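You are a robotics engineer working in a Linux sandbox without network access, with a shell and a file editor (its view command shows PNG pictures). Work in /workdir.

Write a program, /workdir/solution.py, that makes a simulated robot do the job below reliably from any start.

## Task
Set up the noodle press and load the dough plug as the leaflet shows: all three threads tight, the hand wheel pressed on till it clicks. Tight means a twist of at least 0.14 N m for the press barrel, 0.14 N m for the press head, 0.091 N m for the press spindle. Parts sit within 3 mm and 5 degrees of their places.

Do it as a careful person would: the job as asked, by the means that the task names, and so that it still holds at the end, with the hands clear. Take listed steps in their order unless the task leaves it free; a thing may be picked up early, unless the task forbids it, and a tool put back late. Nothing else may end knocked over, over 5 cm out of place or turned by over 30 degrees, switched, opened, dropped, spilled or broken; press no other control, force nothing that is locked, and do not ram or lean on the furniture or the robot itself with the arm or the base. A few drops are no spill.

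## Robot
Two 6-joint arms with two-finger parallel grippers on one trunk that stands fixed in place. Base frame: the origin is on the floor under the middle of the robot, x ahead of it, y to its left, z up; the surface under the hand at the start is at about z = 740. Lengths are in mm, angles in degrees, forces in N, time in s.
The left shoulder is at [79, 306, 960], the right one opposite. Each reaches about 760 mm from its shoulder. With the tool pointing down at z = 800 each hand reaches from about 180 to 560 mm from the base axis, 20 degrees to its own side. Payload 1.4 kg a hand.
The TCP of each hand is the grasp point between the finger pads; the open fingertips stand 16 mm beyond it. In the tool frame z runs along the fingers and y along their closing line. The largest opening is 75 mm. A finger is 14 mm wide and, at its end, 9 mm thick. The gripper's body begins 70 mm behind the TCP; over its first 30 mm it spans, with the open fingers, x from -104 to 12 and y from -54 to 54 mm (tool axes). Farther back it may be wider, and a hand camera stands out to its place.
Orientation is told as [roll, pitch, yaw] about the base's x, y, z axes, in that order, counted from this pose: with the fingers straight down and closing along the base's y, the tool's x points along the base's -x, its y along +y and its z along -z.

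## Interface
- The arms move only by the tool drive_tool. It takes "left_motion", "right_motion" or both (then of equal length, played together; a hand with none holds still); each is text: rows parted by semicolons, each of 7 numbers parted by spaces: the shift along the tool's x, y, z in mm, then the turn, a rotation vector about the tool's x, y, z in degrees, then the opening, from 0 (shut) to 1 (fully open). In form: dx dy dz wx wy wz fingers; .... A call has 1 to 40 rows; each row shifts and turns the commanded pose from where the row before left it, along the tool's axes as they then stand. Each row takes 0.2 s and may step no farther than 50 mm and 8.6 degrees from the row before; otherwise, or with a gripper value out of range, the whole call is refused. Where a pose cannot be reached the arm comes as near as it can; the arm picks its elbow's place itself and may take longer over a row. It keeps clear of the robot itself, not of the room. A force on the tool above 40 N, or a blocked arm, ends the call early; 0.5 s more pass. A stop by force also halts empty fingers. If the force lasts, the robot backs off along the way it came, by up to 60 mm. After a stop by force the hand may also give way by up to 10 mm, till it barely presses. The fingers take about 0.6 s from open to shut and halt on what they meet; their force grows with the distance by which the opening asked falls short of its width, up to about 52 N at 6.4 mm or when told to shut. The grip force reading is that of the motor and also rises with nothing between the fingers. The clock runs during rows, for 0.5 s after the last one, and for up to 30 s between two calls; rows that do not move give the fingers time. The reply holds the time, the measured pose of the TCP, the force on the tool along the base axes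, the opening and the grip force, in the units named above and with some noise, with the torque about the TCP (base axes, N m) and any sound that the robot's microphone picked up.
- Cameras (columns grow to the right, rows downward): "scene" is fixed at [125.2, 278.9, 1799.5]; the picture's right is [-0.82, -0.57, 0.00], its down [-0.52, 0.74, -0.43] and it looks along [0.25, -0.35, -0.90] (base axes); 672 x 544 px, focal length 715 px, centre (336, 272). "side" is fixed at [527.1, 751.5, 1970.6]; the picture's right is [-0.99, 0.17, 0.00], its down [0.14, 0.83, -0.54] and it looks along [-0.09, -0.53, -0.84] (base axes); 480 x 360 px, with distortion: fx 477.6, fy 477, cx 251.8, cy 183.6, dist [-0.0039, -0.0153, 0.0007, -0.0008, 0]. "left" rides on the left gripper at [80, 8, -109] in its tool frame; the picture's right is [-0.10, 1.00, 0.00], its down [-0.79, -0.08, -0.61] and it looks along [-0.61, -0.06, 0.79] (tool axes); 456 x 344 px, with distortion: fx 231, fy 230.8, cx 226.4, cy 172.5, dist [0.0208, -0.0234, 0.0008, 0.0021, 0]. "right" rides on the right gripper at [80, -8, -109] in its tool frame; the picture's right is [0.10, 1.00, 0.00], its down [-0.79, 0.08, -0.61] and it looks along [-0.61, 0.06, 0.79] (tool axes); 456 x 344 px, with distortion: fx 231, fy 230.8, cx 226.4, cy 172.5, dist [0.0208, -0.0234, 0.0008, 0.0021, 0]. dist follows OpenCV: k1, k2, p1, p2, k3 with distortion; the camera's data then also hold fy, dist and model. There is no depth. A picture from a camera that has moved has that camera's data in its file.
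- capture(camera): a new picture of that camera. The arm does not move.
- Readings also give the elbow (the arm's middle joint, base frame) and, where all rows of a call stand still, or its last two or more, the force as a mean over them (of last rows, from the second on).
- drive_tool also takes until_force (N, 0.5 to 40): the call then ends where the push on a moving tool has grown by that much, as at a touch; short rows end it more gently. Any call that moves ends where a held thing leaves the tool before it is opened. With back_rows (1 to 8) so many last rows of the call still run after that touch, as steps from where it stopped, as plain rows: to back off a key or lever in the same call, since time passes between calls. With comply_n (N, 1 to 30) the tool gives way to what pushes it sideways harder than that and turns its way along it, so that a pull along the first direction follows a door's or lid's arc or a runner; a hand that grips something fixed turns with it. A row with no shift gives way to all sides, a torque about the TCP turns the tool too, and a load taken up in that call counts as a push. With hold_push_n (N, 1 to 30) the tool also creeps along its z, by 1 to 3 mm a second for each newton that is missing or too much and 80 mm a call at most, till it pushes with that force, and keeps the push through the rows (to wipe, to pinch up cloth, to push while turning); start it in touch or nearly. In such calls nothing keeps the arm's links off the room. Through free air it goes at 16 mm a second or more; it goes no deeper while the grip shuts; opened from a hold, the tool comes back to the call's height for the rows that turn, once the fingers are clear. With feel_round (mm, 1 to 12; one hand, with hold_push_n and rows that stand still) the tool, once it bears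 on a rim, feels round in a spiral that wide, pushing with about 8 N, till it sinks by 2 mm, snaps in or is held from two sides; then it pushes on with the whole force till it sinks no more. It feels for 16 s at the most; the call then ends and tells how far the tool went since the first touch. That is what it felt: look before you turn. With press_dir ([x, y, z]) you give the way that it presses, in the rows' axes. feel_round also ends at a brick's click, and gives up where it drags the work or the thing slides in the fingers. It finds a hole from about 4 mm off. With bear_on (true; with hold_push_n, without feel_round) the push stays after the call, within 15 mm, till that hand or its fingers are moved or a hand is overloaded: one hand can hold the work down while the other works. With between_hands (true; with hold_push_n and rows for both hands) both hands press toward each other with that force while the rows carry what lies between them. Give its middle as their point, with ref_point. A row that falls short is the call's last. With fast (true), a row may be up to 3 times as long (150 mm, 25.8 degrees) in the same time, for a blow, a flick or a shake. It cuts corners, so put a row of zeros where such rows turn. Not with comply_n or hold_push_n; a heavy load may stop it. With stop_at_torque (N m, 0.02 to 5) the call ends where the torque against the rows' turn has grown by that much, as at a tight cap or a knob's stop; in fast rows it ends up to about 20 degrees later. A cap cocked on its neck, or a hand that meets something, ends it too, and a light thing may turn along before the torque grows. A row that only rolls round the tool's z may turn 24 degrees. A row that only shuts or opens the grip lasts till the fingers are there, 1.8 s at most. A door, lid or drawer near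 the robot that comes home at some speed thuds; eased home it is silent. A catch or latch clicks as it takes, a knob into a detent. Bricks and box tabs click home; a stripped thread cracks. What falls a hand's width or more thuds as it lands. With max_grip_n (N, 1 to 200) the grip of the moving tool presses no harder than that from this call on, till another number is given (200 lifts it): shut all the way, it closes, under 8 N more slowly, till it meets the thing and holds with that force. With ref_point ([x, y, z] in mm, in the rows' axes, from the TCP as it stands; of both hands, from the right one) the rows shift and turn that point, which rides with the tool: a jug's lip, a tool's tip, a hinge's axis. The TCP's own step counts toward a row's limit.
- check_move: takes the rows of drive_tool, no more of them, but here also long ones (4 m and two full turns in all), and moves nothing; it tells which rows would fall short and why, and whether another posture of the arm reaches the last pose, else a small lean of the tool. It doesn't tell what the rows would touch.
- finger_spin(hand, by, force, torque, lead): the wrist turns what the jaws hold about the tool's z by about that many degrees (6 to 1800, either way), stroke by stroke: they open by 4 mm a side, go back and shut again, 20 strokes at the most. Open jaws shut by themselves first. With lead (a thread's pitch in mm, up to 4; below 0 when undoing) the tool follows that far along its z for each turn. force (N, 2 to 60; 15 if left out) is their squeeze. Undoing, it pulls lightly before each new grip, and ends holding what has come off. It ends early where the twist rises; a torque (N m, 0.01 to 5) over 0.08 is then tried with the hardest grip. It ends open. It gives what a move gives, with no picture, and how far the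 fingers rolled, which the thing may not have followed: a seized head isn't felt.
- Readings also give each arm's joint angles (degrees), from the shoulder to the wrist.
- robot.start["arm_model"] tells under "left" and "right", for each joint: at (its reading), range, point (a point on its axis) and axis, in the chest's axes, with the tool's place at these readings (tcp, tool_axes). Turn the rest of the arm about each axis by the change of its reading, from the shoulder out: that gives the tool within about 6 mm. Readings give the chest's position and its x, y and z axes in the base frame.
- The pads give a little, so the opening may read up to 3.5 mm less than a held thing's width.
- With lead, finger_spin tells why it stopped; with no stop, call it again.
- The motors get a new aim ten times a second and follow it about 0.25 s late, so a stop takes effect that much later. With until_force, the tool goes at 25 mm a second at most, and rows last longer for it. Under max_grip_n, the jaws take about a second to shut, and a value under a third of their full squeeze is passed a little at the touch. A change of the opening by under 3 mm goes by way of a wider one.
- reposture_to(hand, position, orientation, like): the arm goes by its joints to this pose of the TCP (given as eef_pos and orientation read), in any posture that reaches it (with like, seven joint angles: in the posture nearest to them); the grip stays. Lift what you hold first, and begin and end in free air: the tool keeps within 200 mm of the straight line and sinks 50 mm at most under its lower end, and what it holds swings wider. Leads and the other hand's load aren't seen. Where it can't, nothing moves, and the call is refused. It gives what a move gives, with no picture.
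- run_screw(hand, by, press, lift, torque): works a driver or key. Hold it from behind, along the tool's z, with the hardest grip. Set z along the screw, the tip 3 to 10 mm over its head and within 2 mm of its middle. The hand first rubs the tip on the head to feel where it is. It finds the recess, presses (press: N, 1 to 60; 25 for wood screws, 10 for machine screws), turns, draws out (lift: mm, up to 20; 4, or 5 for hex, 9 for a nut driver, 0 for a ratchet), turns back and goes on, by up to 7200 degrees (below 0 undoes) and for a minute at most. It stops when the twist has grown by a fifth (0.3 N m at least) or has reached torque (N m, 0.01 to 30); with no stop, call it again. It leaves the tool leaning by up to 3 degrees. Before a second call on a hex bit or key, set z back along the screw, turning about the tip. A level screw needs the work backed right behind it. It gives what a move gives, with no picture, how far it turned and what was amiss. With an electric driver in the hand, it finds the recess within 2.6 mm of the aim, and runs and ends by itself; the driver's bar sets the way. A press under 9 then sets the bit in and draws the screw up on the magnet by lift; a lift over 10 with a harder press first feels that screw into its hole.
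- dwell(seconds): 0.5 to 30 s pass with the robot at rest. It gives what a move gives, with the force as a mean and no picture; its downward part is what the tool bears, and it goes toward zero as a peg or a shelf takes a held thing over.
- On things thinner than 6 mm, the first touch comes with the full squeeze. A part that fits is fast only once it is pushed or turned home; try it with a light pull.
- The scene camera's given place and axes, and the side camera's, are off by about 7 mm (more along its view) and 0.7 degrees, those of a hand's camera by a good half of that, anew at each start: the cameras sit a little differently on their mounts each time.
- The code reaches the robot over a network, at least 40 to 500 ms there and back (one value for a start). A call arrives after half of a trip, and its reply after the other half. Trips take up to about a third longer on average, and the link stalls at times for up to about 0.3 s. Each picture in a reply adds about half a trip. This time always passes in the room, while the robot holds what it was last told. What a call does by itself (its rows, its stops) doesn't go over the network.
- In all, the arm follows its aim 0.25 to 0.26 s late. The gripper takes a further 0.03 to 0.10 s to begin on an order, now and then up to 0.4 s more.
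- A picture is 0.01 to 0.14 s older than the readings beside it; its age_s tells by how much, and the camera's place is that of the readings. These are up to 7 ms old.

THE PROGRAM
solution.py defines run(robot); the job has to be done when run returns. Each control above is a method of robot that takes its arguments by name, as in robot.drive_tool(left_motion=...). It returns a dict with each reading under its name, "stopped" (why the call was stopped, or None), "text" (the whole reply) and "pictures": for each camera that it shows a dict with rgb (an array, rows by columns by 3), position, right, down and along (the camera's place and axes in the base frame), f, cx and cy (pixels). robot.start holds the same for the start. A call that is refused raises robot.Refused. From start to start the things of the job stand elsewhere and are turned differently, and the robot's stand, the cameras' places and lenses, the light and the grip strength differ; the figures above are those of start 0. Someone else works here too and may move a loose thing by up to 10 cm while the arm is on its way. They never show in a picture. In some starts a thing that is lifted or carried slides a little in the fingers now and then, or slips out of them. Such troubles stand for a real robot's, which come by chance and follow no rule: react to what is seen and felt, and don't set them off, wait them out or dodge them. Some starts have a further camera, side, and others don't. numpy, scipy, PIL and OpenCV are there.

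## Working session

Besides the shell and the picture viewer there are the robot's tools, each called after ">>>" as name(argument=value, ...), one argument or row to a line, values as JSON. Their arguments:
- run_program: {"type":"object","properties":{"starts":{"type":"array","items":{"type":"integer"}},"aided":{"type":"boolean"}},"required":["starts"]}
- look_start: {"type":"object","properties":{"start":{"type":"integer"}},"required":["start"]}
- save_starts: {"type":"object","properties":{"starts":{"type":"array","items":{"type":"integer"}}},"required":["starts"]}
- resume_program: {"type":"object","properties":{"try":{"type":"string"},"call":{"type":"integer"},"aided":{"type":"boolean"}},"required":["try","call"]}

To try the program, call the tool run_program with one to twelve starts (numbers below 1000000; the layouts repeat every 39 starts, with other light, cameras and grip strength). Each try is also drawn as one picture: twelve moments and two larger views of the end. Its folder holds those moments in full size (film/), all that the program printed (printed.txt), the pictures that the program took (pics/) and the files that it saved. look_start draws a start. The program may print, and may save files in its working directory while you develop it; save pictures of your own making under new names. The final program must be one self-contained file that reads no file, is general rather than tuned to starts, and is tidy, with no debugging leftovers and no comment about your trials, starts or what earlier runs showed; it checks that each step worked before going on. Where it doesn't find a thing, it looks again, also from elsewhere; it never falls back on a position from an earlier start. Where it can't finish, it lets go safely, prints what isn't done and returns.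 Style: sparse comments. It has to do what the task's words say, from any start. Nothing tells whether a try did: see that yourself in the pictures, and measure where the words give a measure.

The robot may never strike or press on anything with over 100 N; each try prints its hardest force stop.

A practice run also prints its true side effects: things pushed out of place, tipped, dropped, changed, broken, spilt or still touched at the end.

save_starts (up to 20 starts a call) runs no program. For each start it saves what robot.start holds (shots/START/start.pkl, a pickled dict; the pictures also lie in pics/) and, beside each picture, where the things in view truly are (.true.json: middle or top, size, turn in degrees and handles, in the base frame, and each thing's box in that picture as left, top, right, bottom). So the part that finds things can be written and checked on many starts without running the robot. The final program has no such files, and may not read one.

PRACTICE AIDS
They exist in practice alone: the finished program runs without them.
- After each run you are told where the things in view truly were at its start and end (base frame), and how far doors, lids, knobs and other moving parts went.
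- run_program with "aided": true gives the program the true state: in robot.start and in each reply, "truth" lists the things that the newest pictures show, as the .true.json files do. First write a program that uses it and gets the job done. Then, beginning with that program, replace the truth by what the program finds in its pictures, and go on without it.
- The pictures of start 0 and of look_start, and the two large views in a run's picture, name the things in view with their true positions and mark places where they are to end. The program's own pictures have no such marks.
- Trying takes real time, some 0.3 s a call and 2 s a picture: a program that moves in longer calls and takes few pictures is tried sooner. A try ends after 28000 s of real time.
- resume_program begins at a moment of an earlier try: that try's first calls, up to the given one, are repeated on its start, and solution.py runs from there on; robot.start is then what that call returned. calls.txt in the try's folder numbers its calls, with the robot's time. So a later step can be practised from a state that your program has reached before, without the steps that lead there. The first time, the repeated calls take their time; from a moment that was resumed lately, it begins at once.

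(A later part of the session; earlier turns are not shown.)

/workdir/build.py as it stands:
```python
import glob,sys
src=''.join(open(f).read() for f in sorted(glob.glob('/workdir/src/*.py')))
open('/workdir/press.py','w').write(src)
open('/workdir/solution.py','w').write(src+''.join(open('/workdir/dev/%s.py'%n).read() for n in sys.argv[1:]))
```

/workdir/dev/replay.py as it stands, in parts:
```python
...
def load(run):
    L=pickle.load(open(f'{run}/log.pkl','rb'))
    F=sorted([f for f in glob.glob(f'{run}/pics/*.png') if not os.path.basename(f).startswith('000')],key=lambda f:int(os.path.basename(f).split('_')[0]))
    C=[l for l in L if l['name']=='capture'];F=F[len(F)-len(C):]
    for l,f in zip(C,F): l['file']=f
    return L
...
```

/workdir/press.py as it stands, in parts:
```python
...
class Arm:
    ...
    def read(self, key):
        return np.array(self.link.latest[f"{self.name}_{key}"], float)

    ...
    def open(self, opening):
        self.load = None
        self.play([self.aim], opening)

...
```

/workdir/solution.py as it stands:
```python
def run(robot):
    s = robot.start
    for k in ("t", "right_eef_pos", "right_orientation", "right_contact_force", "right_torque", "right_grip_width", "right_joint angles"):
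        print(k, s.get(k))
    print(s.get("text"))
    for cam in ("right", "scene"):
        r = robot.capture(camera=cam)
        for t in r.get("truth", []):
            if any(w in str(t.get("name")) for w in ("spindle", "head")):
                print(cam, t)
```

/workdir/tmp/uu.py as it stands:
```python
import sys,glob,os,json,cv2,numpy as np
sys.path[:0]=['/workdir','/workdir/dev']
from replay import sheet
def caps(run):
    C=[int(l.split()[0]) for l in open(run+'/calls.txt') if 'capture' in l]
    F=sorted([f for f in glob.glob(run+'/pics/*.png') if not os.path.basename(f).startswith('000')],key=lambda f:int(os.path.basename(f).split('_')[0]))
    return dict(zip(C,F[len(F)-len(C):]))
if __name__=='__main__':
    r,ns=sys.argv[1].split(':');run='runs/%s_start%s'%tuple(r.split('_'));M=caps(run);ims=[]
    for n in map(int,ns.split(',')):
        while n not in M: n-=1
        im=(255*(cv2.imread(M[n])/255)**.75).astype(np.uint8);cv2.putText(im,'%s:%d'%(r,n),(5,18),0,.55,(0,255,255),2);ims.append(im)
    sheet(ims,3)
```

>>> resume_program(
  try="048_start220",
  call=643,
  aided=true,
)

```text
start 220: the program ran to its end; ended at 1308 s after 2 calls; force stops 0; side effects: none; picture: runs/049_start220/film.png
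truly, at the start (base frame, mm): press foot middle [394.0, -226.0, 756.0], turned 78.0 degrees; noodle dish middle [389.0, -25.0, 754.0], turned 163.0 degrees; press leg middle [549.0, 143.0, 790.0], turned -85.0 degrees; press leg middle [553.0, 93.0, 790.0], turned -85.0 degrees; press leg middle [557.0, 43.0, 790.0], turned -85.0 degrees; press cradle middle [391.0, 167.0, 748.0], turned 78.0 degrees; noodle die middle [336.0, -433.0, 749.0], turned -153.0 degrees; dough plug middle [417.0, -612.0, 760.0], turned 137.0 degrees; piston middle [553.0, -405.0, 755.0], turned -171.0 degrees; press barrel middle [466.0, -395.0, 778.0], turned 142.0 degrees; press head middle [579.0, -488.0, 757.0], turned 67.0 degrees; press spindle middle [752.0, 139.0, 767.0], turned -99.0 degrees; hand wheel middle [550.0, -263.0, 753.0], turned -157.0 degrees; chilli paste pot middle [344.0, 405.0, 753.0], turned -90.0 degrees; pot cap middle [434.0, 405.0, 745.0], turned -90.0 degrees; steamed leaf parcel middle [339.0, 533.0, 753.0], turned -93.0 degrees
truly, at the end (base frame, mm): press foot middle [394.0, -226.0, 756.0], turned 78.0 degrees; noodle dish middle [395.0, -225.0, 768.0], turned 92.0 degrees; press leg middle [330.0, -213.0, 798.0], turned -153.0 degrees; press leg middle [438.0, -178.0, 798.0], turned -120.0 degrees; press leg middle [414.0, -289.0, 798.0], turned -103.0 degrees; press cradle middle [368.0, -257.0, 791.0], turned 130.0 degrees; noodle die middle [393.0, -229.0, 768.0], turned 23.0 degrees; dough plug middle [417.0, -612.0, 760.0], turned 137.0 degrees; piston middle [553.0, -405.0, 755.0], turned -171.0 degrees; press barrel middle [379.0, -382.0, 767.0], turned -178.0 degrees; press head middle [579.0, -488.0, 757.0], turned 67.0 degrees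; press spindle middle [356.0, -22.0, 767.0], turned -128.0 degrees; hand wheel middle [550.0, -263.0, 753.0], turned -157.0 degrees; chilli paste pot middle [344.0, 405.0, 753.0], turned -90.0 degrees; dough saucer middle [364.0, -530.0, 747.0], turned -90.0 degrees; steamed leaf parcel middle [339.0, 533.0, 753.0], turned -93.0 degrees
t 1308.0
right_eef_pos [107.2, -446.2, 868.4]
right_orientation [-46.9, 18.6, -166.6]
right_contact_force [-0.2, -1.1, -0.8]
right_torque [0.01, 0.01, 0.01]
right_grip_width 0.0
right_joint angles [-90.1, 31.4, 0.0, 116.4, 81.8, 87.6, 67.3]
t: 1308.0
left_eef_pos: [260.1, 388.6, 1002.9]
left_orientation: [1.5, 4.7, 25.7]
left_contact_force: [-0.2, 1.0, 0.4]
left_torque: [0.01, -0.03, 0.02]
left_grip_width: 39.0
left_grasp_force: 0.1
left_joint angles: [-23.3, 2.3, 0.0, 98.0, 84.4, 91.3, 2.3]
left_elbow: [87.8, 312.7, 1224.2]
right_eef_pos: [107.2, -446.2, 868.4]
right_orientation: [-46.9, 18.6, -166.6]
right_contact_force: [-0.2, -1.1, -0.8]
right_torque: [0.01, 0.01, 0.01]
right_grip_width: 0.0
right_grasp_force: 9.5
right_joint angles: [-90.1, 31.4, 0.0, 116.4, 81.8, 87.6, 67.3]
right_elbow: [60.3, -459.6, 1182.3]
right hand out of reach, approached as far as the arm can: row 1 (row 1: the arm would meet the robot's body; short by 3.0 mm and 1.0 degrees)
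right joints allow a turn about the tool's z of: [50.0, -20.0]
chest position: [-0.0, 0.0, 960.0]
chest axes: [[1.0, 0.0, 0.0], [0.0, 1.0, 0.0], [0.0, 0.0, 1.0]]
hardest press of base, trunk or arm so far: 51 N
stops so far: 6
right {'name': 'press head', 'centre': [579.0, -488.0, 757.0], 'size': [58.0, 58.0, 34.0], 'yaw': 67.0, 'tilt': 0, 'foot_top_z': [740.0, 774.0]}
right {'name': 'press spindle', 'centre': [356.0, -22.0, 767.0], 'size': [26.0, 26.0, 55.0], 'yaw': -128.0, 'tilt': 0, 'foot_top_z': [740.0, 795.0]}
scene {'name': 'press head', 'centre': [579.0, -488.0, 757.0], 'size': [58.0, 58.0, 34.0], 'yaw': 67.0, 'tilt': 0, 'foot_top_z': [740.0, 774.0]}
scene {'name': 'press spindle', 'centre': [356.0, -22.0, 767.0], 'size': [26.0, 26.0, 55.0], 'yaw': -128.0, 'tilt': 0, 'foot_top_z': [740.0, 795.0]}
```

```bash
cd /workdir && python build.py && for r in runs/03[0-9]_* runs/04[0-8]_*; do [ -f $r/printed.txt ] && grep -H "Trying again\|Stopped" $r/printed.txt | sed 's/runs\///; s/\/printed.txt//' | cut -c1-130; done | uniq -c | head -120; ls -d runs/03[0-9]_* runs/04[0-8]_* | sed 's/runs\///; s/_.*//' | uniq -c | tr '\n' ' '
```

```text
      1 031_start0:Trying again, as the left arm stopped in row 9 (left hand): the held thing left the tool; the commanded pose is now the
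      1 031_start0:Stopped, as the cradle has fallen and was not found. Not fitted: cradle, die, barrel, plug, piston, head, spindle, whee
      1 031_start1:Stopped, as the right hand camera could not be calibrated on the foot. Not fitted: dish, leg, leg, leg, cradle, die, ba
      1 031_start5:Trying again, as the left arm stopped in row 15 (left hand): the held thing left the tool; the commanded pose is now th
      2 032_start1:Trying again, as the dish does not sit right.
      1 032_start1:Trying again, as the left arm stopped in row 11 (left hand): the held thing left the tool; the commanded pose is now th
      1 032_start1:Trying again, as the robot refused a move: row 1 steps farther than a row can; nothing moved.
      1 032_start1:Stopped, as the robot refused a move: row 1 steps farther than a row can; nothing moved. Not fitted: head, spindle, whe
      1 032_start13:Trying again, as the robot refused a move: row 1 steps farther than a row can; nothing moved.
      1 032_start13:Trying again, as the left arm stopped in row 9 (left hand): the force on the tool passed its limit at 41 N (the readin
      1 032_start13:Stopped, as a move is out of reach. Not fitted: dish, leg, leg, leg, cradle, die, barrel, plug, piston, head, spindle,
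      6 032_start4:Trying again, as the foot is not where it was.
      1 032_start4:Stopped, as the dish could not be fitted. Not fitted: dish, leg, leg, leg, cradle, die, barrel, plug, piston, head, spi
      1 032_start8:Trying again, as the foot is not where it was.
      1 032_start8:Stopped, as there is no place to put the dish down. Not fitted: dish, leg, leg, leg, cradle, die, barrel, plug, piston,
      2 032_start9:Trying again, as the foot is not where it was.
      4 032_start9:Trying again, as the dish was not found.
      1 032_start9:Stopped, as the dish could not be fitted. Not fitted: dish, leg, leg, leg, cradle, die, barrel, plug, piston, head, spi
     10 034_start14:Trying again, as the leg is out of reach.
      1 034_start14:Stopped, as the leg could not be fitted. Not fitted: leg, leg, leg, cradle, die, barrel, plug, piston, head, spindle, 
     10 034_start15:Trying again, as the cradle could not be gripped.
      1 034_start15:Stopped, as the cradle could not be fitted. Not fitted: cradle, die, barrel, plug, piston, head, spindle, wheel.
      1 034_start17:Trying again, as the right arm stopped in row 12 (right hand): the held thing left the tool; the commanded pose is now
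      1 034_start18:Trying again, as the plug has come off.
      9 034_start18:Trying again, as the plug is out of reach.
      1 034_start18:Stopped, as the plug could not be fitted. Not fitted: plug, piston, head, spindle, wheel.
     10 034_start22:Trying again, as the piston is out of reach.
      1 034_start22:Stopped, as the piston could not be fitted. Not fitted: piston, head, spindle, wheel.
      1 034_start4:Trying again, as the barrel could not be gripped.
      1 034_start9:Trying again, as the cradle cannot be brought to its place.
      9 034_start9:Trying again, as a move is out of reach.
      1 034_start9:Stopped, as the cradle could not be fitted. Not fitted: cradle, die, barrel, plug, piston, head, spindle, wheel.
      1 035_start18:Trying again, as the wheel cannot be brought to its place.
     10 035_start25:Trying again, as the spindle could not be reached.
      1 035_start25:Stopped, as the spindle could not be fitted. Not fitted: spindle, wheel.
      1 035_start3:Trying again, as the dish does not sit right.
      1 035_start5:Trying again, as the dish does not sit right.
      1 035_start5:Trying again, as the right arm stopped in row 11 (right hand): the held thing left the tool; the commanded pose is now 
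      1 037_start18:Trying again, as the right arm stopped in row 11 (right hand): the arm was blocked; the commanded pose is now the meas
      1 037_start18:Trying again, as the wheel did not go in.
      3 037_start18:Trying again, as the wheel could not be lined up.
      1 037_start18:Stopped, as the wheel could not be fitted. Not fitted: wheel.
     10 037_start25:Trying again, as the spindle could not be reached.
      1 037_start25:Stopped, as the spindle could not be fitted. Not fitted: spindle, wheel.
      1 037_start26:Trying again, as the right arm stopped in row 9 (right hand): the held thing left the tool; the commanded pose is now 
      1 037_start27:Trying again, as the leg slipped out.
      5 037_start34:Trying again, as the wheel could not be reached.
      1 037_start37:Trying again, as the right arm stopped in row 11 (right hand): the arm was blocked; the commanded pose is now the meas
      4 037_start37:Trying again, as the wheel could not be gripped.
      3 037_start37:Trying again, as the wheel could not be reached.
      2 037_start37:Trying again, as the wheel could not be gripped.
      1 037_start37:Stopped, as the wheel could not be fitted. Not fitted: wheel.
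      1 038_start25:Trying again, as the right arm stopped in row 9 (right hand): the held thing left the tool; the commanded pose is now 
     10 038_start25:Trying again, as the spindle could not be reached.
      1 038_start25:Stopped, as the spindle could not be fitted. Not fitted: spindle, wheel.
      1 038_start37:Trying again, as the left arm stopped in row 9 (left hand): the held thing left the tool; the commanded pose is now th
      9 038_start37:Trying again, as the spindle could not be reached.
      1 038_start37:Stopped, as the spindle could not be fitted. Not fitted: spindle, wheel.
      1 038_start41:Trying again, as the left arm stopped in row 3 (left hand): the held thing left the tool; the commanded pose is now th
      1 038_start41:Trying again, as the right arm stopped in row 16 (right hand): the held thing left the tool; the commanded pose is now
      1 038_start41:Trying again, as the head could not be reached.
      1 038_start41:Trying again, as the head cannot be brought to its place.
      7 038_start41:Trying again, as there is no place to put the head down.
      1 038_start41:Stopped, as the head could not be fitted. Not fitted: head, spindle, wheel.
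     10 038_start43:Trying again, as the barrel could not be reached.
      1 038_start43:Stopped, as the barrel could not be fitted. Not fitted: barrel, plug, piston, head, spindle, wheel.
      1 038_start45:Trying again, as the die does not sit right.
      2 038_start45:Trying again, as the die could not be gripped.
      7 038_start45:Trying again, as the right arm stopped in row 5 (right hand): the held thing left the tool; the commanded pose is now 
      1 038_start45:Stopped, as the die could not be fitted. Not fitted: die, barrel, plug, piston, head, spindle, wheel.
      1 039_start37:Trying again, as the leg was let fall for practice.
      9 039_start37:Trying again, as the leg could not be reached.
      1 039_start37:Stopped, as the leg could not be fitted. Not fitted: leg, leg, leg, cradle, die, barrel, plug, piston, head, spindle, 
      1 039_start41:Trying again, as the leg was let fall for practice.
      9 039_start41:Trying again, as the leg could not be reached.
      1 039_start41:Stopped, as the leg could not be fitted. Not fitted: leg, leg, leg, cradle, die, barrel, plug, piston, head, spindle, 
      1 039_start43:Trying again, as the leg was let fall for practice.
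      1 039_start43:Trying again, as the right arm stopped in row 9 (right hand): the held thing left the tool; the commanded pose is now 
      1 039_start43:Trying again, as the die was let fall for practice.
      2 039_start43:Trying again, as the die could not be reached.
      3 039_start43:Trying again, as the die could not be gripped.
      1 039_start43:Trying again, as the barrel could not be gripped.
      1 039_start43:Trying again, as the barrel was let fall for practice.
      1 039_start43:Trying again, as the barrel has fallen and was not found.
      1 039_start43:Trying again, as the barrel was not found.
      6 039_start43:Trying again, as the barrel could not be reached.
      1 039_start43:Stopped, as the barrel could not be fitted. Not fitted: barrel, plug, piston, head, spindle, wheel.
      1 039_start45:Trying again, as the die was let fall for practice.
      1 039_start45:Trying again, as the barrel was let fall for practice.
      1 039_start45:Trying again, as the spindle was let fall for practice.
      1 039_start45:Trying again, as a move is out of reach.
      1 039_start45:Trying again, as the wheel was let fall for practice.
      9 039_start45:Trying again, as the wheel could not be reached.
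      1 039_start45:Stopped, as the wheel could not be fitted. Not fitted: wheel.
      1 040_start50:Trying again, as the left arm stopped in row 15 (left hand): the held thing left the tool; the commanded pose is now t
      1 040_start50:Trying again, as the right arm stopped in row 9 (right hand): the held thing left the tool; the commanded pose is now 
      3 040_start51:Trying again, as the leg did not go in.
      1 040_start51:Stopped, as the leg could not be fitted. Not fitted: leg, leg, leg, cradle, die, barrel, plug, piston, head, spindle, 
      1 040_start52:Trying again, as the left arm stopped in row 19 (left hand): the held thing left the tool; the commanded pose is now t
      1 040_start64:Trying again, as the spindle could not be gripped.
      5 040_start64:Trying again, as the spindle could not be reached.
      1 040_start64:Stopped, as the spindle could not be fitted. Not fitted: spindle, wheel.
      1 040_start84:Trying again, as the cradle cannot be brought to its place.
      1 042_start204:Trying again, as the leg slipped out.
      1 042_start207:Trying again, as the piston did not go in.
      3 042_start207:Trying again, as the piston could not be lined up.
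      1 042_start207:Stopped, as the piston could not be fitted. Not fitted: piston, head, spindle, wheel.
      1 048_start213:Trying again, as the right arm stopped in row 9 (right hand): the held thing left the tool; the commanded pose is now
      1 048_start220:Trying again, as the right arm stopped in row 9 (right hand): the held thing left the tool; the commanded pose is now
      1 048_start220:Trying again, as the spindle was missed while it was turned.
      5 048_start220:Trying again, as the spindle could not be reached.
      1 048_start220:Stopped, as the spindle could not be fitted. Not fitted: spindle, wheel.
      1 030       4 031      12 032       1 033      12 034      12 035       1 036      12 037      12 038       4 039      10 040       6 041      12 042       2 043       1 044       1 045       1 046       1 047      12 048 
```

```bash
cd /workdir && cat dev/hook.py dev/trace.py dev/wraps.py; cat tmp/u3.py
```

```text
# ---- development hook (not part of the final program) ----
import pickle, traceback, time
np.set_printoptions(suppress=True, precision=2, linewidth=200)
KEEP = {}
class Logged:
    def __init__(s, robot):
        s.robot, s.start, s.Refused, s.log = robot, robot.start, robot.Refused, []
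        s.note('start', {}, robot.start)
    def note(s, name, k, r):
        s.log.append(dict(name=name, k=k, r={**r, 'pictures': {c: {a: b for a, b in p.items() if a != 'rgb' or name == 'start' and c in ('left', 'right')} for c, p in r.get('pictures', {}).items()}}))
    def __getattr__(s, name):
        def f(**k):
            if len(s.log) > 1000: raise RuntimeError('practice cap')
            r = getattr(s.robot, name)(**k); s.note(name, k, r); return r
        return f
_run = run
def run(robot):
    L = KEEP['robot'] = Logged(robot); t0 = time.process_time()
    try: _run(L)
    except Exception: print(traceback.format_exc()[-1200:])
    finally:
        pickle.dump(L.log, open('log.pkl', 'wb'))
        pickle.dump({k: v for k, v in KEEP.items() if k not in ('robot', 'job')}, open('keep.pkl', 'wb'))
        print('cpu %.0f calls %d' % (time.process_time() - t0, len(L.log)))

_TF = open('trace.txt', 'w', buffering=1)
_NAMES = {'foot': 'press foot', 'dish': 'noodle dish', 'leg': 'press leg', 'cradle': 'press cradle', 'die': 'noodle die', 'plug': 'dough plug', 'piston': 'piston', 'barrel': 'press barrel', 'head': 'press head', 'spindle': 'press spindle', 'wheel': 'hand wheel', 'rack': 'pin rack', 'saucer': 'dough saucer'}
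def _f(v, n=1): return '[' + ' '.join('%.*f' % (n, x) for x in np.ravel(v)) + ']'
def TR(*a):
    L = KEEP['robot'].log
    t = next(l['r']['t'] for l in reversed(L) if 't' in l['r'])
    print('%4d %6.1f' % (len(L) - 1, t), *a, file=_TF)
def _tru(thing, place=None):
    place = thing.place if place is None else place
    T = KEEP['robot'].log[-1]['r'].get('truth') or []
    T = [t for t in T if t['name'] == _NAMES[thing.kind]]
    if not T: return ''
    t = min(T, key=lambda t: norm(np.array(t['centre'][:2]) - place[:2, 3]))
    W = shift(*t['centre'][:2], t['foot_top_z'][0]) @ rz(t['yaw'])
    if thing.kind == 'cradle': W = W @ shift(0, -16.5)
    return 'true%s t%s err%s' % (_f(W[:3, 3], 0), t['tilt'], _f(place[:3, 3] - W[:3, 3]))
def _pl(p): return '%s y%.0f l%.1f' % (_f(p[:3, 3]), heading(p), lean(p))
def _wrap(cls, name, before=None, after=None):
    old = getattr(cls, name, None)
    if old is None: return
    def f(*a, **k):
        if before:
            try: TR(name, before(*a, **k))
            except Exception as e: TR(name, 'trace?', repr(e))
        try: r = old(*a, **k)
        except Trouble as e:
            TR(name, 'TROUBLE', e); raise
        if after:
            try: s = after(r, *a, **k)
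            except Exception as e: s = 'trace? ' + repr(e)
            if s is not None: TR('  ' + name, s)
        return r
    setattr(cls, name, f)
def _arm(a): return 'F%s Mz%.2f w%.1f z%.1f' % (_f(a.read('contact_force'), 0), a.read('torque')[2], a.read('grip_width'), a.tool()[2, 3])
_fit0 = Eyes.fit
_M = []; _V = []
def _fit(s, view, thing, *a, **k):
    r = _fit0(s, view, thing, *a, **k); _M.append(r)
    KEEP.setdefault('fits', []).append((view.n, thing.kind, inv(view.pose) @ a[0], r.pose, r.quality, r.count, [(o.kind, inv(view.pose) @ o.place) for o in s.scene.things if o is not thing and apart(o.place, a[0]) < 200], a[1] if len(a) > 1 else None))
    return r
_look0 = Arm.look
def _look(a):
    v = _look0(a); v.n = len(KEEP['robot'].log) - 1; _V[:] = [v]; return v
Arm.look = _look
Eyes.fit = _fit
def _ms():
    s = 'q%.2f/%d' % (_M[0].quality, _M[0].count) if _M else ''
    if len(_M) > 1: s += ' best%.2f of %d' % (max(f.merit() for f in _M), len(_M))
    _M.clear(); return s
def _prep(r, e):
    KEEP['cal'] = {a.name: (a.finger_mount, a.errors, a.frame, a.table_colour) for a in e.arms}
    KEEP['things'] = [(t.kind, t.place) for t in e.scene.things]; KEEP['leaflet'] = e.scene.leaflet; KEEP['spots'] = e.bare_spots
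    return 'cpu%.0f leaflet %s platform %.0f\n' % (time.process_time(), _pl(e.scene.leaflet), e.scene.platform_front) + '\n'.join('      %s %s %s' % (t.kind, _pl(t.place), _tru(t)) for t in e.scene.things)
def _snap(j):
    KEEP.setdefault('scenes', []).append((len(KEEP['robot'].log) - 1, [(t.kind, t.place, t.carrier and j.scene.things.index(t.carrier)) for t in j.scene.things]))
_wrap(Eyes, 'prepare', None, _prep)
_wrap(Arm, 'calibrate', None, lambda r, a, S, p: '%s n%d %s %s' % (a.name, len(S), _f(r[1], 0), _f(a.errors)))
_wrap(Eyes, 'track', None, lambda r, e, v, t, *a: '%s %s %s %s %s' % (t.kind, r, _ms(), _pl(t.place), _tru(t)))
_wrap(Eyes, 'search', lambda e, t, **k: '!! %s cpu%.0f' % (t.kind, time.process_time()), lambda r, e, t, **k: '!! %s %s %s cpu%.0f' % (r, _pl(t.place), _tru(t), time.process_time()))
_wrap(Eyes, 'suspects', None, lambda *a: KEEP['fits'].__delitem__(slice(-len(_M), None)) if _M and len(_M) < len(KEEP['fits']) and 0 else None)
_wrap(Eyes, 'examine', None, lambda r, e, t, *a: '%s %.2f %s cpu%.0f' % (_ms(), r[0], None if r[1] is None else _pl(r[1]), time.process_time()))
_wrap(Eyes, 'look_for', lambda e, a, t: '!! ' + t.kind)
_wrap(Job, 'fit_part', lambda j, s, t, *a: (_snap(j), '======== ' + s.kind + ' cpu%.0f' % time.process_time())[1])
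_wrap(Job, 'transfer'); _wrap(Job, 'withdraw', lambda j: 'END %d left' % len(j.to_do()))
_wrap(Job, 'recover', lambda j, s, t, k: '!! %s %s' % (t.kind, _tru(t)))
_wrap(Job, 'put', lambda j, a, s, b: '%s %s' % ('berth' if b.guide and b.guide.kind != 'rack' else '!! halt ' + type(s).__name__ + ' w%.0f' % s.width, _pl(b.place)))
_wrap(Job, 'take_hold', None, lambda a, j, s, t, b: '%s tilt%.0f q%s left%s' % (a.name, lean(a.tool() @ ry(180)), _f(a.joints(), 0), _f(untwist(inv(a.tool()) @ a.tool(a.aim)))))
_wrap(Job, 'close_in', None, lambda r, *a: None if r else '!! False')
_old_il = Job.inspect_load
def _il(j, v, s):
    _M.clear(); h0 = v.arm.hold; f0 = v.arm.first_hold; k0 = len(KEEP.get('fits', [])); r = _old_il(j, v, s); t = v.arm.load; del KEEP['fits'][k0 + 1:]
    TR('  load', _ms(), '' if r else '!! poor', '' if f0 is v.arm.first_hold else '!! slid', 'd', _f(untwist(inv(h0) @ v.arm.hold)), _pl(t.place), _tru(t)); return r
Job.inspect_load = _il
_wrap(Job, 'line_up', None, lambda r, j, a, *k: '%s tilt%.0f q%s bias%s' % (r, lean(a.tool() @ ry(180)), _f(a.joints(), 0), _f(a.bias)))
_wrap(Job, 'sink', None, lambda r, j, a, tool, e, *k: '%s off%s %s %s' % (r or '!! False', _f((a.tool() - tool)[:3, 3]), _arm(a), _tru(a.load, a.tool() @ a.hold)))
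_wrap(Job, 'snap', None, lambda r, j, a, *k: '%s %s' % (r or '!! False', _tru(a.load)))
_wrap(Arm, 'feel_round', None, lambda r, a, tool, rad, f: None if rad == 1 and f < 5 else 'r%.1f f%.1f %s %s %s' % (rad, f, _arm(a), _tru(a.load, a.tool() @ a.hold), a.link.heard))
_wrap(Thread, 'tighten', None, lambda r, t: '%s %.0f %s' % (r or '!! False', t.thing.screwed_in, _tru(t.thing)))
def _chk(r, j, a, s, t, k):
    v = _V[-1]; f = _M[-1]; n = len(_M); _M.clear()
    return '%s q%.2f/%d %s %s' % ('!! %d fits' % n if n > 1 else '', f.quality, f.count, _f(untwist(inv(t.place) @ v.pose @ f.pose)), _tru(t))
_wrap(Job, 'check', lambda *a: _M.clear() or '', _chk)
_wrap(Arm, 'shut', None, lambda r, a, f: _arm(a))
_old_play = Arm.play
def _play(a, rows, opening=None, **k):
    r = _old_play(a, rows, opening, **k)
    if r or 'stop_at_torque' in k or len(rows) <= 3 and a.load and a.load.kind in ('barrel', 'head', 'spindle') and abs(a.read('torque')[2]) > .12:
        TR('    play', len(rows), ('!! ' if r and 'torque' not in r else '') + (r or '').split(';')[0][-50:], _arm(a), 'q5 %.0f' % a.joints()[5], 'lag%s' % _f(a.aim - a.joints()), _tru(a.load, a.tool() @ a.hold) if a.load else '')
    return r
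Arm.play = _play
from d43 import *
from uu import caps
import json
run='runs/043_start207'
job,V,K=calibrated(P,run)
k=[i for i,(n,t) in enumerate(K['scenes']) if n<=343][-1]
job,V,K=state(run,k);sc=job.scene;arm=job.arms[0];L=load(run)
job.link.latest=dict(L[356]['r']);M=caps('runs/042_start207')
def view(n):
    p=json.load(open(M[n][:-3]+'json'));p['rgb']=cv2.imread(M[n])[:,:,::-1].copy();return P.View(arm,p)
step=P.STEPS[6];thing=sc.all('piston')[0];barrel=sc.all('barrel')[0];arm.opening=0
def pl(p): return '%s tilt%s'%(p[:3,3],np.degrees(p[:2,2]))
if __name__=='__main__':
  for first,pre,ns in ((353,348,[356,361,403,408,447,452,493,500]),(527,522,[530,537,544,547,563,570,577,584,588,595,602,609,613,620,627,634,638,645,652,659,663,670])):
    v=view(first);tool=arm.tool(v.joints)
    arm.hold=arm.first_hold=P.inv(tool)@P.shift(*(tool@P.PAD)[:3,3])@P.shift(z=-27.5)
    arm.load=thing;thing.place=tool@arm.hold
    for n in [first]+ns:
        v=view(n);thing.place=arm.tool(v.joints)@arm.hold;f0=arm.first_hold
        r=job.inspect_load(v,step)
        f=job.eyes.fit(v,thing,thing.place,P.certainty(*[.1]*6),widest=1)
        s='%d %s q%.2f %s piston %s hold %s'%(n,r,f.quality,'slid' if f0 is not arm.first_hold else '    ',pl(thing.place),P.untwist(P.inv(P.ry(180))@arm.hold@P.rz(-P.heading(P.inv(P.ry(180))@arm.hold)))[:5])
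        if P.apart(thing.place,barrel.place)<30:
            t=job.eyes.follow(v,barrel);s+=' barrel %s %s'%(t,pl(barrel.place))
        print(s);thing.setbacks=1
```

```bash
cd /workdir && for r in runs/03[5-9]_* runs/04[0-6]_*; do [ -f $r/trace.txt ] || continue; awk -v r=${r#runs/} '/======== spindle/{on=1} /======== wheel/{on=0} on&&/line_up \(/{lu=$0; n=0} on&&/ sink /&&lu{sk=$0} on&&/feel_round r2.0 f3.0/{fr=$0;n=0} on&&/    play/&&fr{n++; if(n==1){ sub(/.*line_up /,"",lu); gsub(/np.float64|np.int64/,"",lu); sub(/ q\[.*/,"",lu); sub(/.*off/,"off",sk); sub(/F\[.*true/,"true",sk); sub(/.*true/,"true",fr); p=$0; sub(/.*true/,"true",p); print r, lu, "|", sk, "|", fr, "|", p; fr=""}}' $r/trace.txt; done | sed 's/_start/_/; s/true\[[-0-9]* [-0-9]* /[/g' | cut -c1-200 | head -70
```

```text
035_14 (240, (240, 160)) tilt26 | off[0.4 1.1 -0.8] [939] t0 err[3.6 -2.3 -0.2] | [938] t0 err[2.2 -4.0 0.1]  | [938] t0 err[2.7 -2.7 -0.8]
035_15 (330, (330, 250)) tilt35 | off[-0.7 0.8 -0.9] [938] t2 err[-25.0 6.7 0.6] | [938] t2 err[-25.2 6.4 0.3]  | [938] t0 err[-25.6 6.9 -0.7]
035_18 (300, (300, 220)) tilt42 | off[-1.1 0.1 -0.5] [938] t0 err[12.3 -1.4 1.1] | [938] t0 err[11.4 -1.5 0.7]  | [938] t0 err[13.0 -1.6 -0.2]
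035_20 (390, (390, 290)) tilt34 | off[-1.4 0.6 0.2] [939] t0 err[-26.2 4.0 0.9] | [939] t0 err[-26.0 4.3 0.6]  | [937] t0 err[-23.8 4.5 1.1]
035_21 (350, (350, 230)) tilt36 | off[-1.3 -0.1 0.4] [938] t0 err[11.0 -2.8 1.0] | [938] t0 err[12.0 -3.9 0.8]  | [937] t0 err[11.2 -4.4 1.1]
035_22 (360, (410, 240)) tilt9 | off[-0.7 -0.9 -1.2] [941] t0 err[-19.7 10.6 -2.7] | [938] t1 err[-20.0 10.1 -1.4]  | [937] t0 err[-16.9 6.4 -1.7]
035_23 (380, (380, 260)) tilt19 | off[-0.6 0.7 -0.7] [939] t0 err[-7.1 2.2 -0.1] | [939] t0 err[-6.5 2.8 -0.1]  | [937] t0 err[-6.8 1.5 0.1]
035_3 (120, (130, 0)) tilt19 | off[-0.8 -0.6 -1.2] [939] t2 err[-10.6 -4.2 -1.5] | [939] t0 err[-10.2 -4.3 -2.4]  | [937] t0 err[-8.8 -5.7 -1.9]
035_33 (240, (240, 140)) tilt27 | off[-0.7 0.5 -0.1] [939] t0 err[-17.5 12.1 0.2] | [939] t0 err[-18.1 12.8 -0.0]  | [938] t0 err[-16.9 12.3 -0.2]
035_5 (320, (320, 210)) tilt20 | off[-1.0 1.8 -1.0] [939] t1 err[-12.9 -1.4 -0.9] | [939] t0 err[-13.2 -1.3 -1.0]  | [937] t0 err[-13.1 -1.7 -0.4]
035_9 (130, (140, 10)) tilt35 | off[-0.8 0.4 -0.5] [939] t0 err[-10.9 5.2 -0.1] | [939] t0 err[-10.5 5.2 -0.5]  | [937] t0 err[-9.9 3.2 0.2]
037_18 (300, (300, 210)) tilt42 | off[-1.7 1.2 0.7] [940] t1 err[3.1 1.3 -0.4] | [940] t1 err[3.3 1.2 -0.8]  | [938] t0 err[3.6 1.1 -1.0]
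037_24 (340, (340, 230)) tilt27 | off[-1.4 -0.3 -1.4] [939] t0 err[-1.9 2.0 -0.9] | [939] t0 err[-1.3 1.9 -1.3]  | [937] t0 err[1.9 -0.2 -0.5]
037_26 (60, (80, -60)) tilt20 | off[-0.3 -1.7 -0.7] [940] t1 err[1.2 2.1 -1.5] | [940] t1 err[0.3 2.7 -1.5]  | [938] t0 err[2.8 -0.9 -1.6]
037_27 (340, (340, 250)) tilt27 | off[0.1 1.4 -0.7] [939] t0 err[0.7 -0.1 -0.1] | [939] t0 err[1.0 0.2 -0.6]  | [938] t0 err[0.4 -0.3 -0.6]
037_28 (340, (340, 250)) tilt19 | off[0.5 0.4 -0.6] [938] t2 err[2.7 -0.0 0.8] | [938] t2 err[3.2 -0.1 0.4]  | [938] t0 err[2.2 -0.3 -0.4]
037_29 (300, (300, 190)) tilt27 | off[-1.4 0.5 -1.0] [939] t1 err[0.7 -0.1 -0.7] | [939] t1 err[1.7 -0.2 -1.0]  | [937] t0 err[0.0 -1.6 -0.2]
037_30 (400, (410, 280)) tilt20 | off[-1.0 -1.7 -0.6] [940] t0 err[0.3 4.9 -1.6] | [940] t1 err[0.7 4.7 -1.8]  | [937] t0 err[3.6 1.7 -1.4]
037_31 (250, (250, 150)) tilt60 | off[-0.7 -0.1 -0.5] [939] t0 err[0.0 -0.1 -0.3] | [938] t0 err[-0.1 0.6 0.1]  | [937] t0 err[-0.6 0.0 0.4]
037_32 (410, (420, 290)) tilt19 | off[-0.7 -1.0 -1.7] [939] t0 err[-1.7 1.5 -1.2] | [939] t0 err[-1.1 1.4 -1.2]  | [937] t0 err[-0.4 1.0 -0.7]
037_34 (260, (270, 140)) tilt20 | off[-1.3 -0.6 -1.2] [940] t0 err[-0.3 2.6 -1.9] | [940] t0 err[0.2 2.2 -2.1]  | [938] t0 err[1.5 -1.4 -2.6]
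037_37 (340, (350, 220)) tilt42 | off[-0.5 -0.0 -0.8] [939] t1 err[4.3 1.9 -0.8] | [938] t1 err[3.6 1.8 -0.3]  | [937] t0 err[-0.0 -1.6 -0.3]
038_18 (290, (290, 210)) tilt42 | off[-1.7 0.3 0.1] [938] t1 err[1.3 0.1 1.4] | [938] t1 err[1.8 -0.0 0.9]  | [938] t0 err[2.3 -0.2 0.4]
038_35 (70, (70, -30)) tilt27 | off[-1.2 -1.7 -0.5] [940] t1 err[1.4 3.7 -0.4] | [940] t1 err[1.4 2.6 -0.9]  | [939] t0 err[2.8 0.2 -1.4]
038_36 (330, (330, 210)) tilt19 | off[-0.8 -0.1 -0.8] [939] t1 err[-1.0 2.0 -0.4] | [938] t1 err[-1.0 1.9 0.4]  | [937] t0 err[-0.8 -0.5 0.1]
038_38 (90, (100, -30)) tilt36 | off[-0.5 -0.6 -1.1] [939] t0 err[0.0 0.7 -0.4] | [938] t0 err[0.0 1.2 0.4]  | [937] t0 err[0.6 -0.5 0.2]
038_40 (350, (350, 240)) tilt19 | off[-0.9 -0.5 -1.1] [938] t1 err[4.6 3.5 0.1] | [938] t1 err[4.7 3.2 -0.3]  | [937] t0 err[6.3 2.9 -0.2]
038_46 (320, (320, 220)) tilt28 | off[-0.9 -1.0 -0.9] [940] t1 err[-3.1 4.1 -1.5] | [940] t1 err[-2.9 3.5 -1.7]  | [939] t0 err[0.6 -0.5 -1.9]
038_47 (270, (270, 160)) tilt28 | off[-0.9 -0.9 -0.7] [940] t1 err[0.9 4.3 -1.4] | [939] t1 err[1.0 3.9 -0.6]  | [938] t1 err[3.4 -2.0 -0.9]
039_45 (300, (310, 180)) tilt20 | off[-1.6 -0.5 -0.7] [940] t1 err[-0.0 2.0 -1.0] | [940] t1 err[-0.4 2.3 -1.2]  | [938] t0 err[-0.3 -2.1 -1.3]
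040_48 (370, (380, 250)) tilt34 | off[0.1 -0.4 0.4] [939] t0 err[-1.4 -0.8 1.0] | [939] t0 err[-0.7 -0.7 0.6]  | [937] t0 err[-2.4 -0.8 1.4]
040_49 (60, (60, -60)) tilt9 | off[-0.4 -0.3 -0.9] [940] t1 err[-3.1 0.1 -1.1] | [939] t0 err[-2.7 0.1 -1.4]  | [937] t0 err[-1.1 0.3 -0.4]
040_50 (360, (360, 270)) tilt27 | off[-1.7 1.5 -0.0] [940] t2 err[3.1 1.0 -0.5] | [940] t2 err[3.0 2.0 -0.8]  | [938] t0 err[2.3 0.7 0.0]
040_52 (290, (290, 200)) tilt19 | off[-1.8 -0.7 -1.6] [940] t1 err[2.0 1.3 -1.8] | [940] t0 err[1.7 1.5 -2.0] thud | [938] t0 err[3.4 -0.1 -2.2]
040_53 (250, (250, 140)) tilt35 | off[-2.1 0.6 0.5] [940] t2 err[3.5 0.8 -0.1] | [940] t2 err[3.8 0.7 -0.4]  | [938] t0 err[-0.4 -3.0 -0.6]
040_76 (350, (360, 230)) tilt56 | off[0.8 -0.0 0.2] [939] t0 err[0.6 1.5 -0.3] | [938] t0 err[1.1 1.1 0.4]  | [937] t0 err[-1.3 -0.5 0.5]
040_82 (310, (340, 190)) tilt19 | off[-0.9 0.5 -1.3] [938] t1 err[-0.8 -3.8 -0.5] | [938] t1 err[-1.3 -3.9 -0.8]  | [937] t0 err[-4.7 -4.4 -1.4]
040_84 (340, (350, 220)) tilt19 | off[-1.2 -1.1 -1.8] [940] t1 err[0.9 1.4 -2.6] | [940] t1 err[0.8 1.3 -2.8]  | [938] t0 err[0.0 -1.9 -2.9]
043_207 (60, (60, -40)) tilt19 | off[-1.6 1.3 -0.3] [939] t1 err[3.0 -3.4 -0.5] | [938] t1 err[2.5 -3.5 -0.5]  | [939] t1 err[0.6 -4.7 -1.3]
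043_51 (60, (60, -40)) tilt19 | off[0.8 0.1 -0.8] [939] t0 err[2.4 -1.8 -0.7] | [939] t0 err[2.5 -1.8 -1.0]  | [937] t0 err[1.4 -2.1 0.1]
```

```bash
cd /workdir && cat > tmp/sp1.py <<'EOF'
import glob,pickle,re,numpy as np,sys
np.set_printoptions(suppress=True,precision=1)
for r in sorted(glob.glob('runs/03[7-9]_*')+glob.glob('runs/04[0-6]_*')):
    try: T=open(r+'/trace.txt').read().split('\n')
    except: continue
    on=False;n=None
    for l in T:
        if '======== spindle' in l:on=True
        if '======== wheel' in l:on=False
        if on and 'feel_round r2.0 f3.0' in l: n=int(l.split()[0]);break
    if n is None: continue
    L=pickle.load(open(r+'/log.pkl','rb'))
    def d(i):
        t={x['name']:x for x in L[i]['r'].get('truth',[])}
        if 'press spindle' not in t or 'press head' not in t: return '?'
        s,h=t['press spindle'],t['press head']
        return '(%2.0f %2.0f %3.0f t%d)'%(s['centre'][0]-h['centre'][0],s['centre'][1]-h['centre'][1],s['foot_top_z'][0]-h['foot_top_z'][1],s['tilt'])
    c=max(i for i in range(n) if L[i]['name']=='capture')
    print(r[5:].replace('_start','_').ljust(8),n-c,d(c),d(n-2),d(n-1),d(n),d(n+1),d(n+2),d(n+3))
EOF
python tmp/sp1.py
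```

```text
037_18   6 (-2 -2  11 t0) (-1  0   3 t0) (-3  1   0 t1) (-4  1   0 t1) ( 0  0  -2 t0) ( 0  0  -2 t0) ( 0  0  -2 t0)
037_24   7 ( 1 -1  10 t1) ( 1 -1   5 t1) ( 0  0  -1 t0) ( 0  0  -1 t0) ( 0  0  -3 t0) ( 0  0  -3 t0) ( 0  0  -3 t0)
037_26   3 (-1 -3  12 t1) (-1 -2   4 t1) (-1 -4   0 t1) (-1 -4   0 t1) ( 0  0  -2 t0) ( 0  0  -2 t0) ( 0  0  -2 t0)
037_27   7 (-2 -1  10 t2) ( 0  0   4 t1) ( 0  0  -1 t0) ( 0  0  -1 t0) ( 0  0  -2 t0) ( 0  0  -2 t0) ( 0  1  -2 t0)
037_28   7 (-1 -1   7 t2) ( 2  2   3 t2) ( 2  2  -2 t2) ( 1  2  -2 t2) ( 0  0  -2 t0) ( 0  0  -2 t0) ( 0  0  -2 t0)
037_29   3 (-1  0  10 t1) (-1 -1   2 t1) (-2  0  -1 t1) (-3  0  -1 t1) ( 0  0  -3 t0) ( 0  0  -2 t0) ( 0  0  -2 t0)
037_30   7 ( 2 -2  12 t0) ( 3 -2   4 t0) ( 0 -4   0 t0) ( 0 -4   0 t1) ( 0  0  -3 t0) ( 0  0  -3 t0) ( 0  0  -3 t0)
037_31   4 (-1  0  10 t0) (-2  1   2 t0) ( 0  0  -1 t0) ( 0  0  -2 t0) ( 0  0  -3 t0) ( 0  0  -3 t0) ( 0  0  -3 t0)
037_32   3 ( 0 -2  11 t1) (-1 -1   4 t1) ( 0  0  -1 t0) (-1  0  -1 t0) ( 0  0  -3 t0) ( 0  0  -3 t0) ( 0  0  -3 t0)
037_34   4 ( 0 -4  11 t0) ( 0 -4   5 t0) (-1 -4   0 t0) (-1 -4   0 t0) ( 0  0  -2 t0) ( 0  0  -2 t0) ( 0  0  -2 t0)
037_37   4 (-2  0  10 t1) (-3  0   2 t1) (-3  0  -1 t1) (-2  0  -2 t1) ( 0  0  -3 t0) ( 0  0  -3 t0) ( 0  0  -3 t0)
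038_18   7 ( 0 -1  10 t1) ( 0  1   4 t1) (-2  1  -2 t1) (-3  1  -2 t1) ( 0  0  -2 t0) ( 0  0  -2 t0) ( 0  0  -2 t0)
038_35   6 ( 0 -2  12 t1) ( 0 -3   5 t0) (-1 -5   0 t1) (-2 -4   0 t1) ( 0  0  -1 t0) ( 0  0  -1 t0) ( 0  0  -1 t0)
038_36   5 (-2 -1   9 t1) (-1  0   4 t1) (-2 -1  -1 t1) (-2 -1  -2 t1) ( 0  0  -3 t0) ( 0  0  -3 t0) ( 0  0  -3 t0)
038_38   3 ( 0  0   9 t1) ( 0  0   3 t1) ( 0  0  -1 t0) ( 0  0  -2 t0) ( 0  0  -3 t0) ( 0  0  -3 t0) ( 0  0  -3 t0)
038_40   4 ( 2 -2  12 t1) ( 2 -1   4 t1) ( 1 -2  -2 t1) ( 1 -2  -2 t1) ( 0  0  -3 t0) ( 0  0  -3 t0) ( 0  0  -3 t0)
038_46   4 ( 2 -4  12 t0) ( 1 -4   4 t1) ( 0 -5   0 t1) ( 0 -5   0 t1) (-2 -1  -1 t0) (-2 -1  -1 t0) ( 0  0  -2 t0)
038_47   4 ( 0 -3  12 t1) (-1 -4   4 t1) (-1 -5   0 t1) (-1 -5  -1 t1) (-2  0  -2 t1) (-2  0  -2 t0) ( 0  0  -2 t0)
039_45   7 ( 0 -5  10 t1) (-2 -3   5 t0) (-4 -3   0 t1) (-3 -3   0 t1) ( 0  0  -2 t0) ( 0  0  -2 t0) ( 0  0  -2 t0)
040_48   7 ( 0 -2  11 t0) ( 0  0  -1 t0) ( 0  0  -1 t0) ( 0  0  -1 t0) ( 0  0  -3 t0) ( 0  0  -3 t0) ( 0  0  -3 t0)
040_49   7 ( 1  0   9 t1) ( 0  1   5 t1) ( 0  1   0 t1) ( 0  0  -1 t0) ( 0  0  -3 t0) ( 0  0  -3 t0) ( 0  0  -3 t0)
040_50   7 (-1 -1  13 t1) (-2 -1   6 t1) (-4  1   0 t2) (-4  0   0 t2) ( 0  0  -2 t0) ( 0  0  -2 t0) ( 0  0  -2 t0)
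040_52   4 (-1 -3  11 t1) (-2 -1   4 t0) (-3 -2   0 t1) (-3 -2   0 t0) ( 0  0  -2 t0) ( 0  0  -2 t0) ( 0  0  -2 t0)
040_53   5 (-2 -2   9 t1) (-3 -1   4 t1) (-5  0   0 t2) (-5  0   0 t2) ( 0  0  -2 t0) ( 0  0  -2 t0) ( 0  0  -2 t0)
040_76   3 (-2  0   9 t1) (-2  0   2 t1) ( 0  0  -1 t0) ( 0  0  -2 t0) ( 0  0  -3 t0) ( 0  0  -3 t0) ( 0  0  -3 t0)
040_82   3 (-2 -1  10 t2) (-1 -1   4 t1) (-2  1  -2 t1) (-2  1  -2 t1) ( 1  0  -3 t0) ( 0  0  -3 t0) ( 0  0  -3 t0)
040_84   3 (-2 -3  12 t1) (-2 -2   6 t1) (-3 -3   0 t1) (-3 -3   0 t1) ( 0  0  -2 t0) ( 0  0  -2 t0) ( 0  0  -2 t0)
043_207  7 (-2 -1  11 t1) (-2 -1   4 t1) (-3  1  -1 t1) (-2  1  -2 t1) ( 1  2  -1 t1) ( 1  2  -1 t0) ( 1  2  -1 t0)
043_51   7 (-2 -2   8 t2) (-1  0   5 t1) ( 0  0  -1 t0) ( 0  0  -1 t0) ( 0 -1  -3 t0) ( 0  0  -2 t0) ( 0  0  -2 t0)
```

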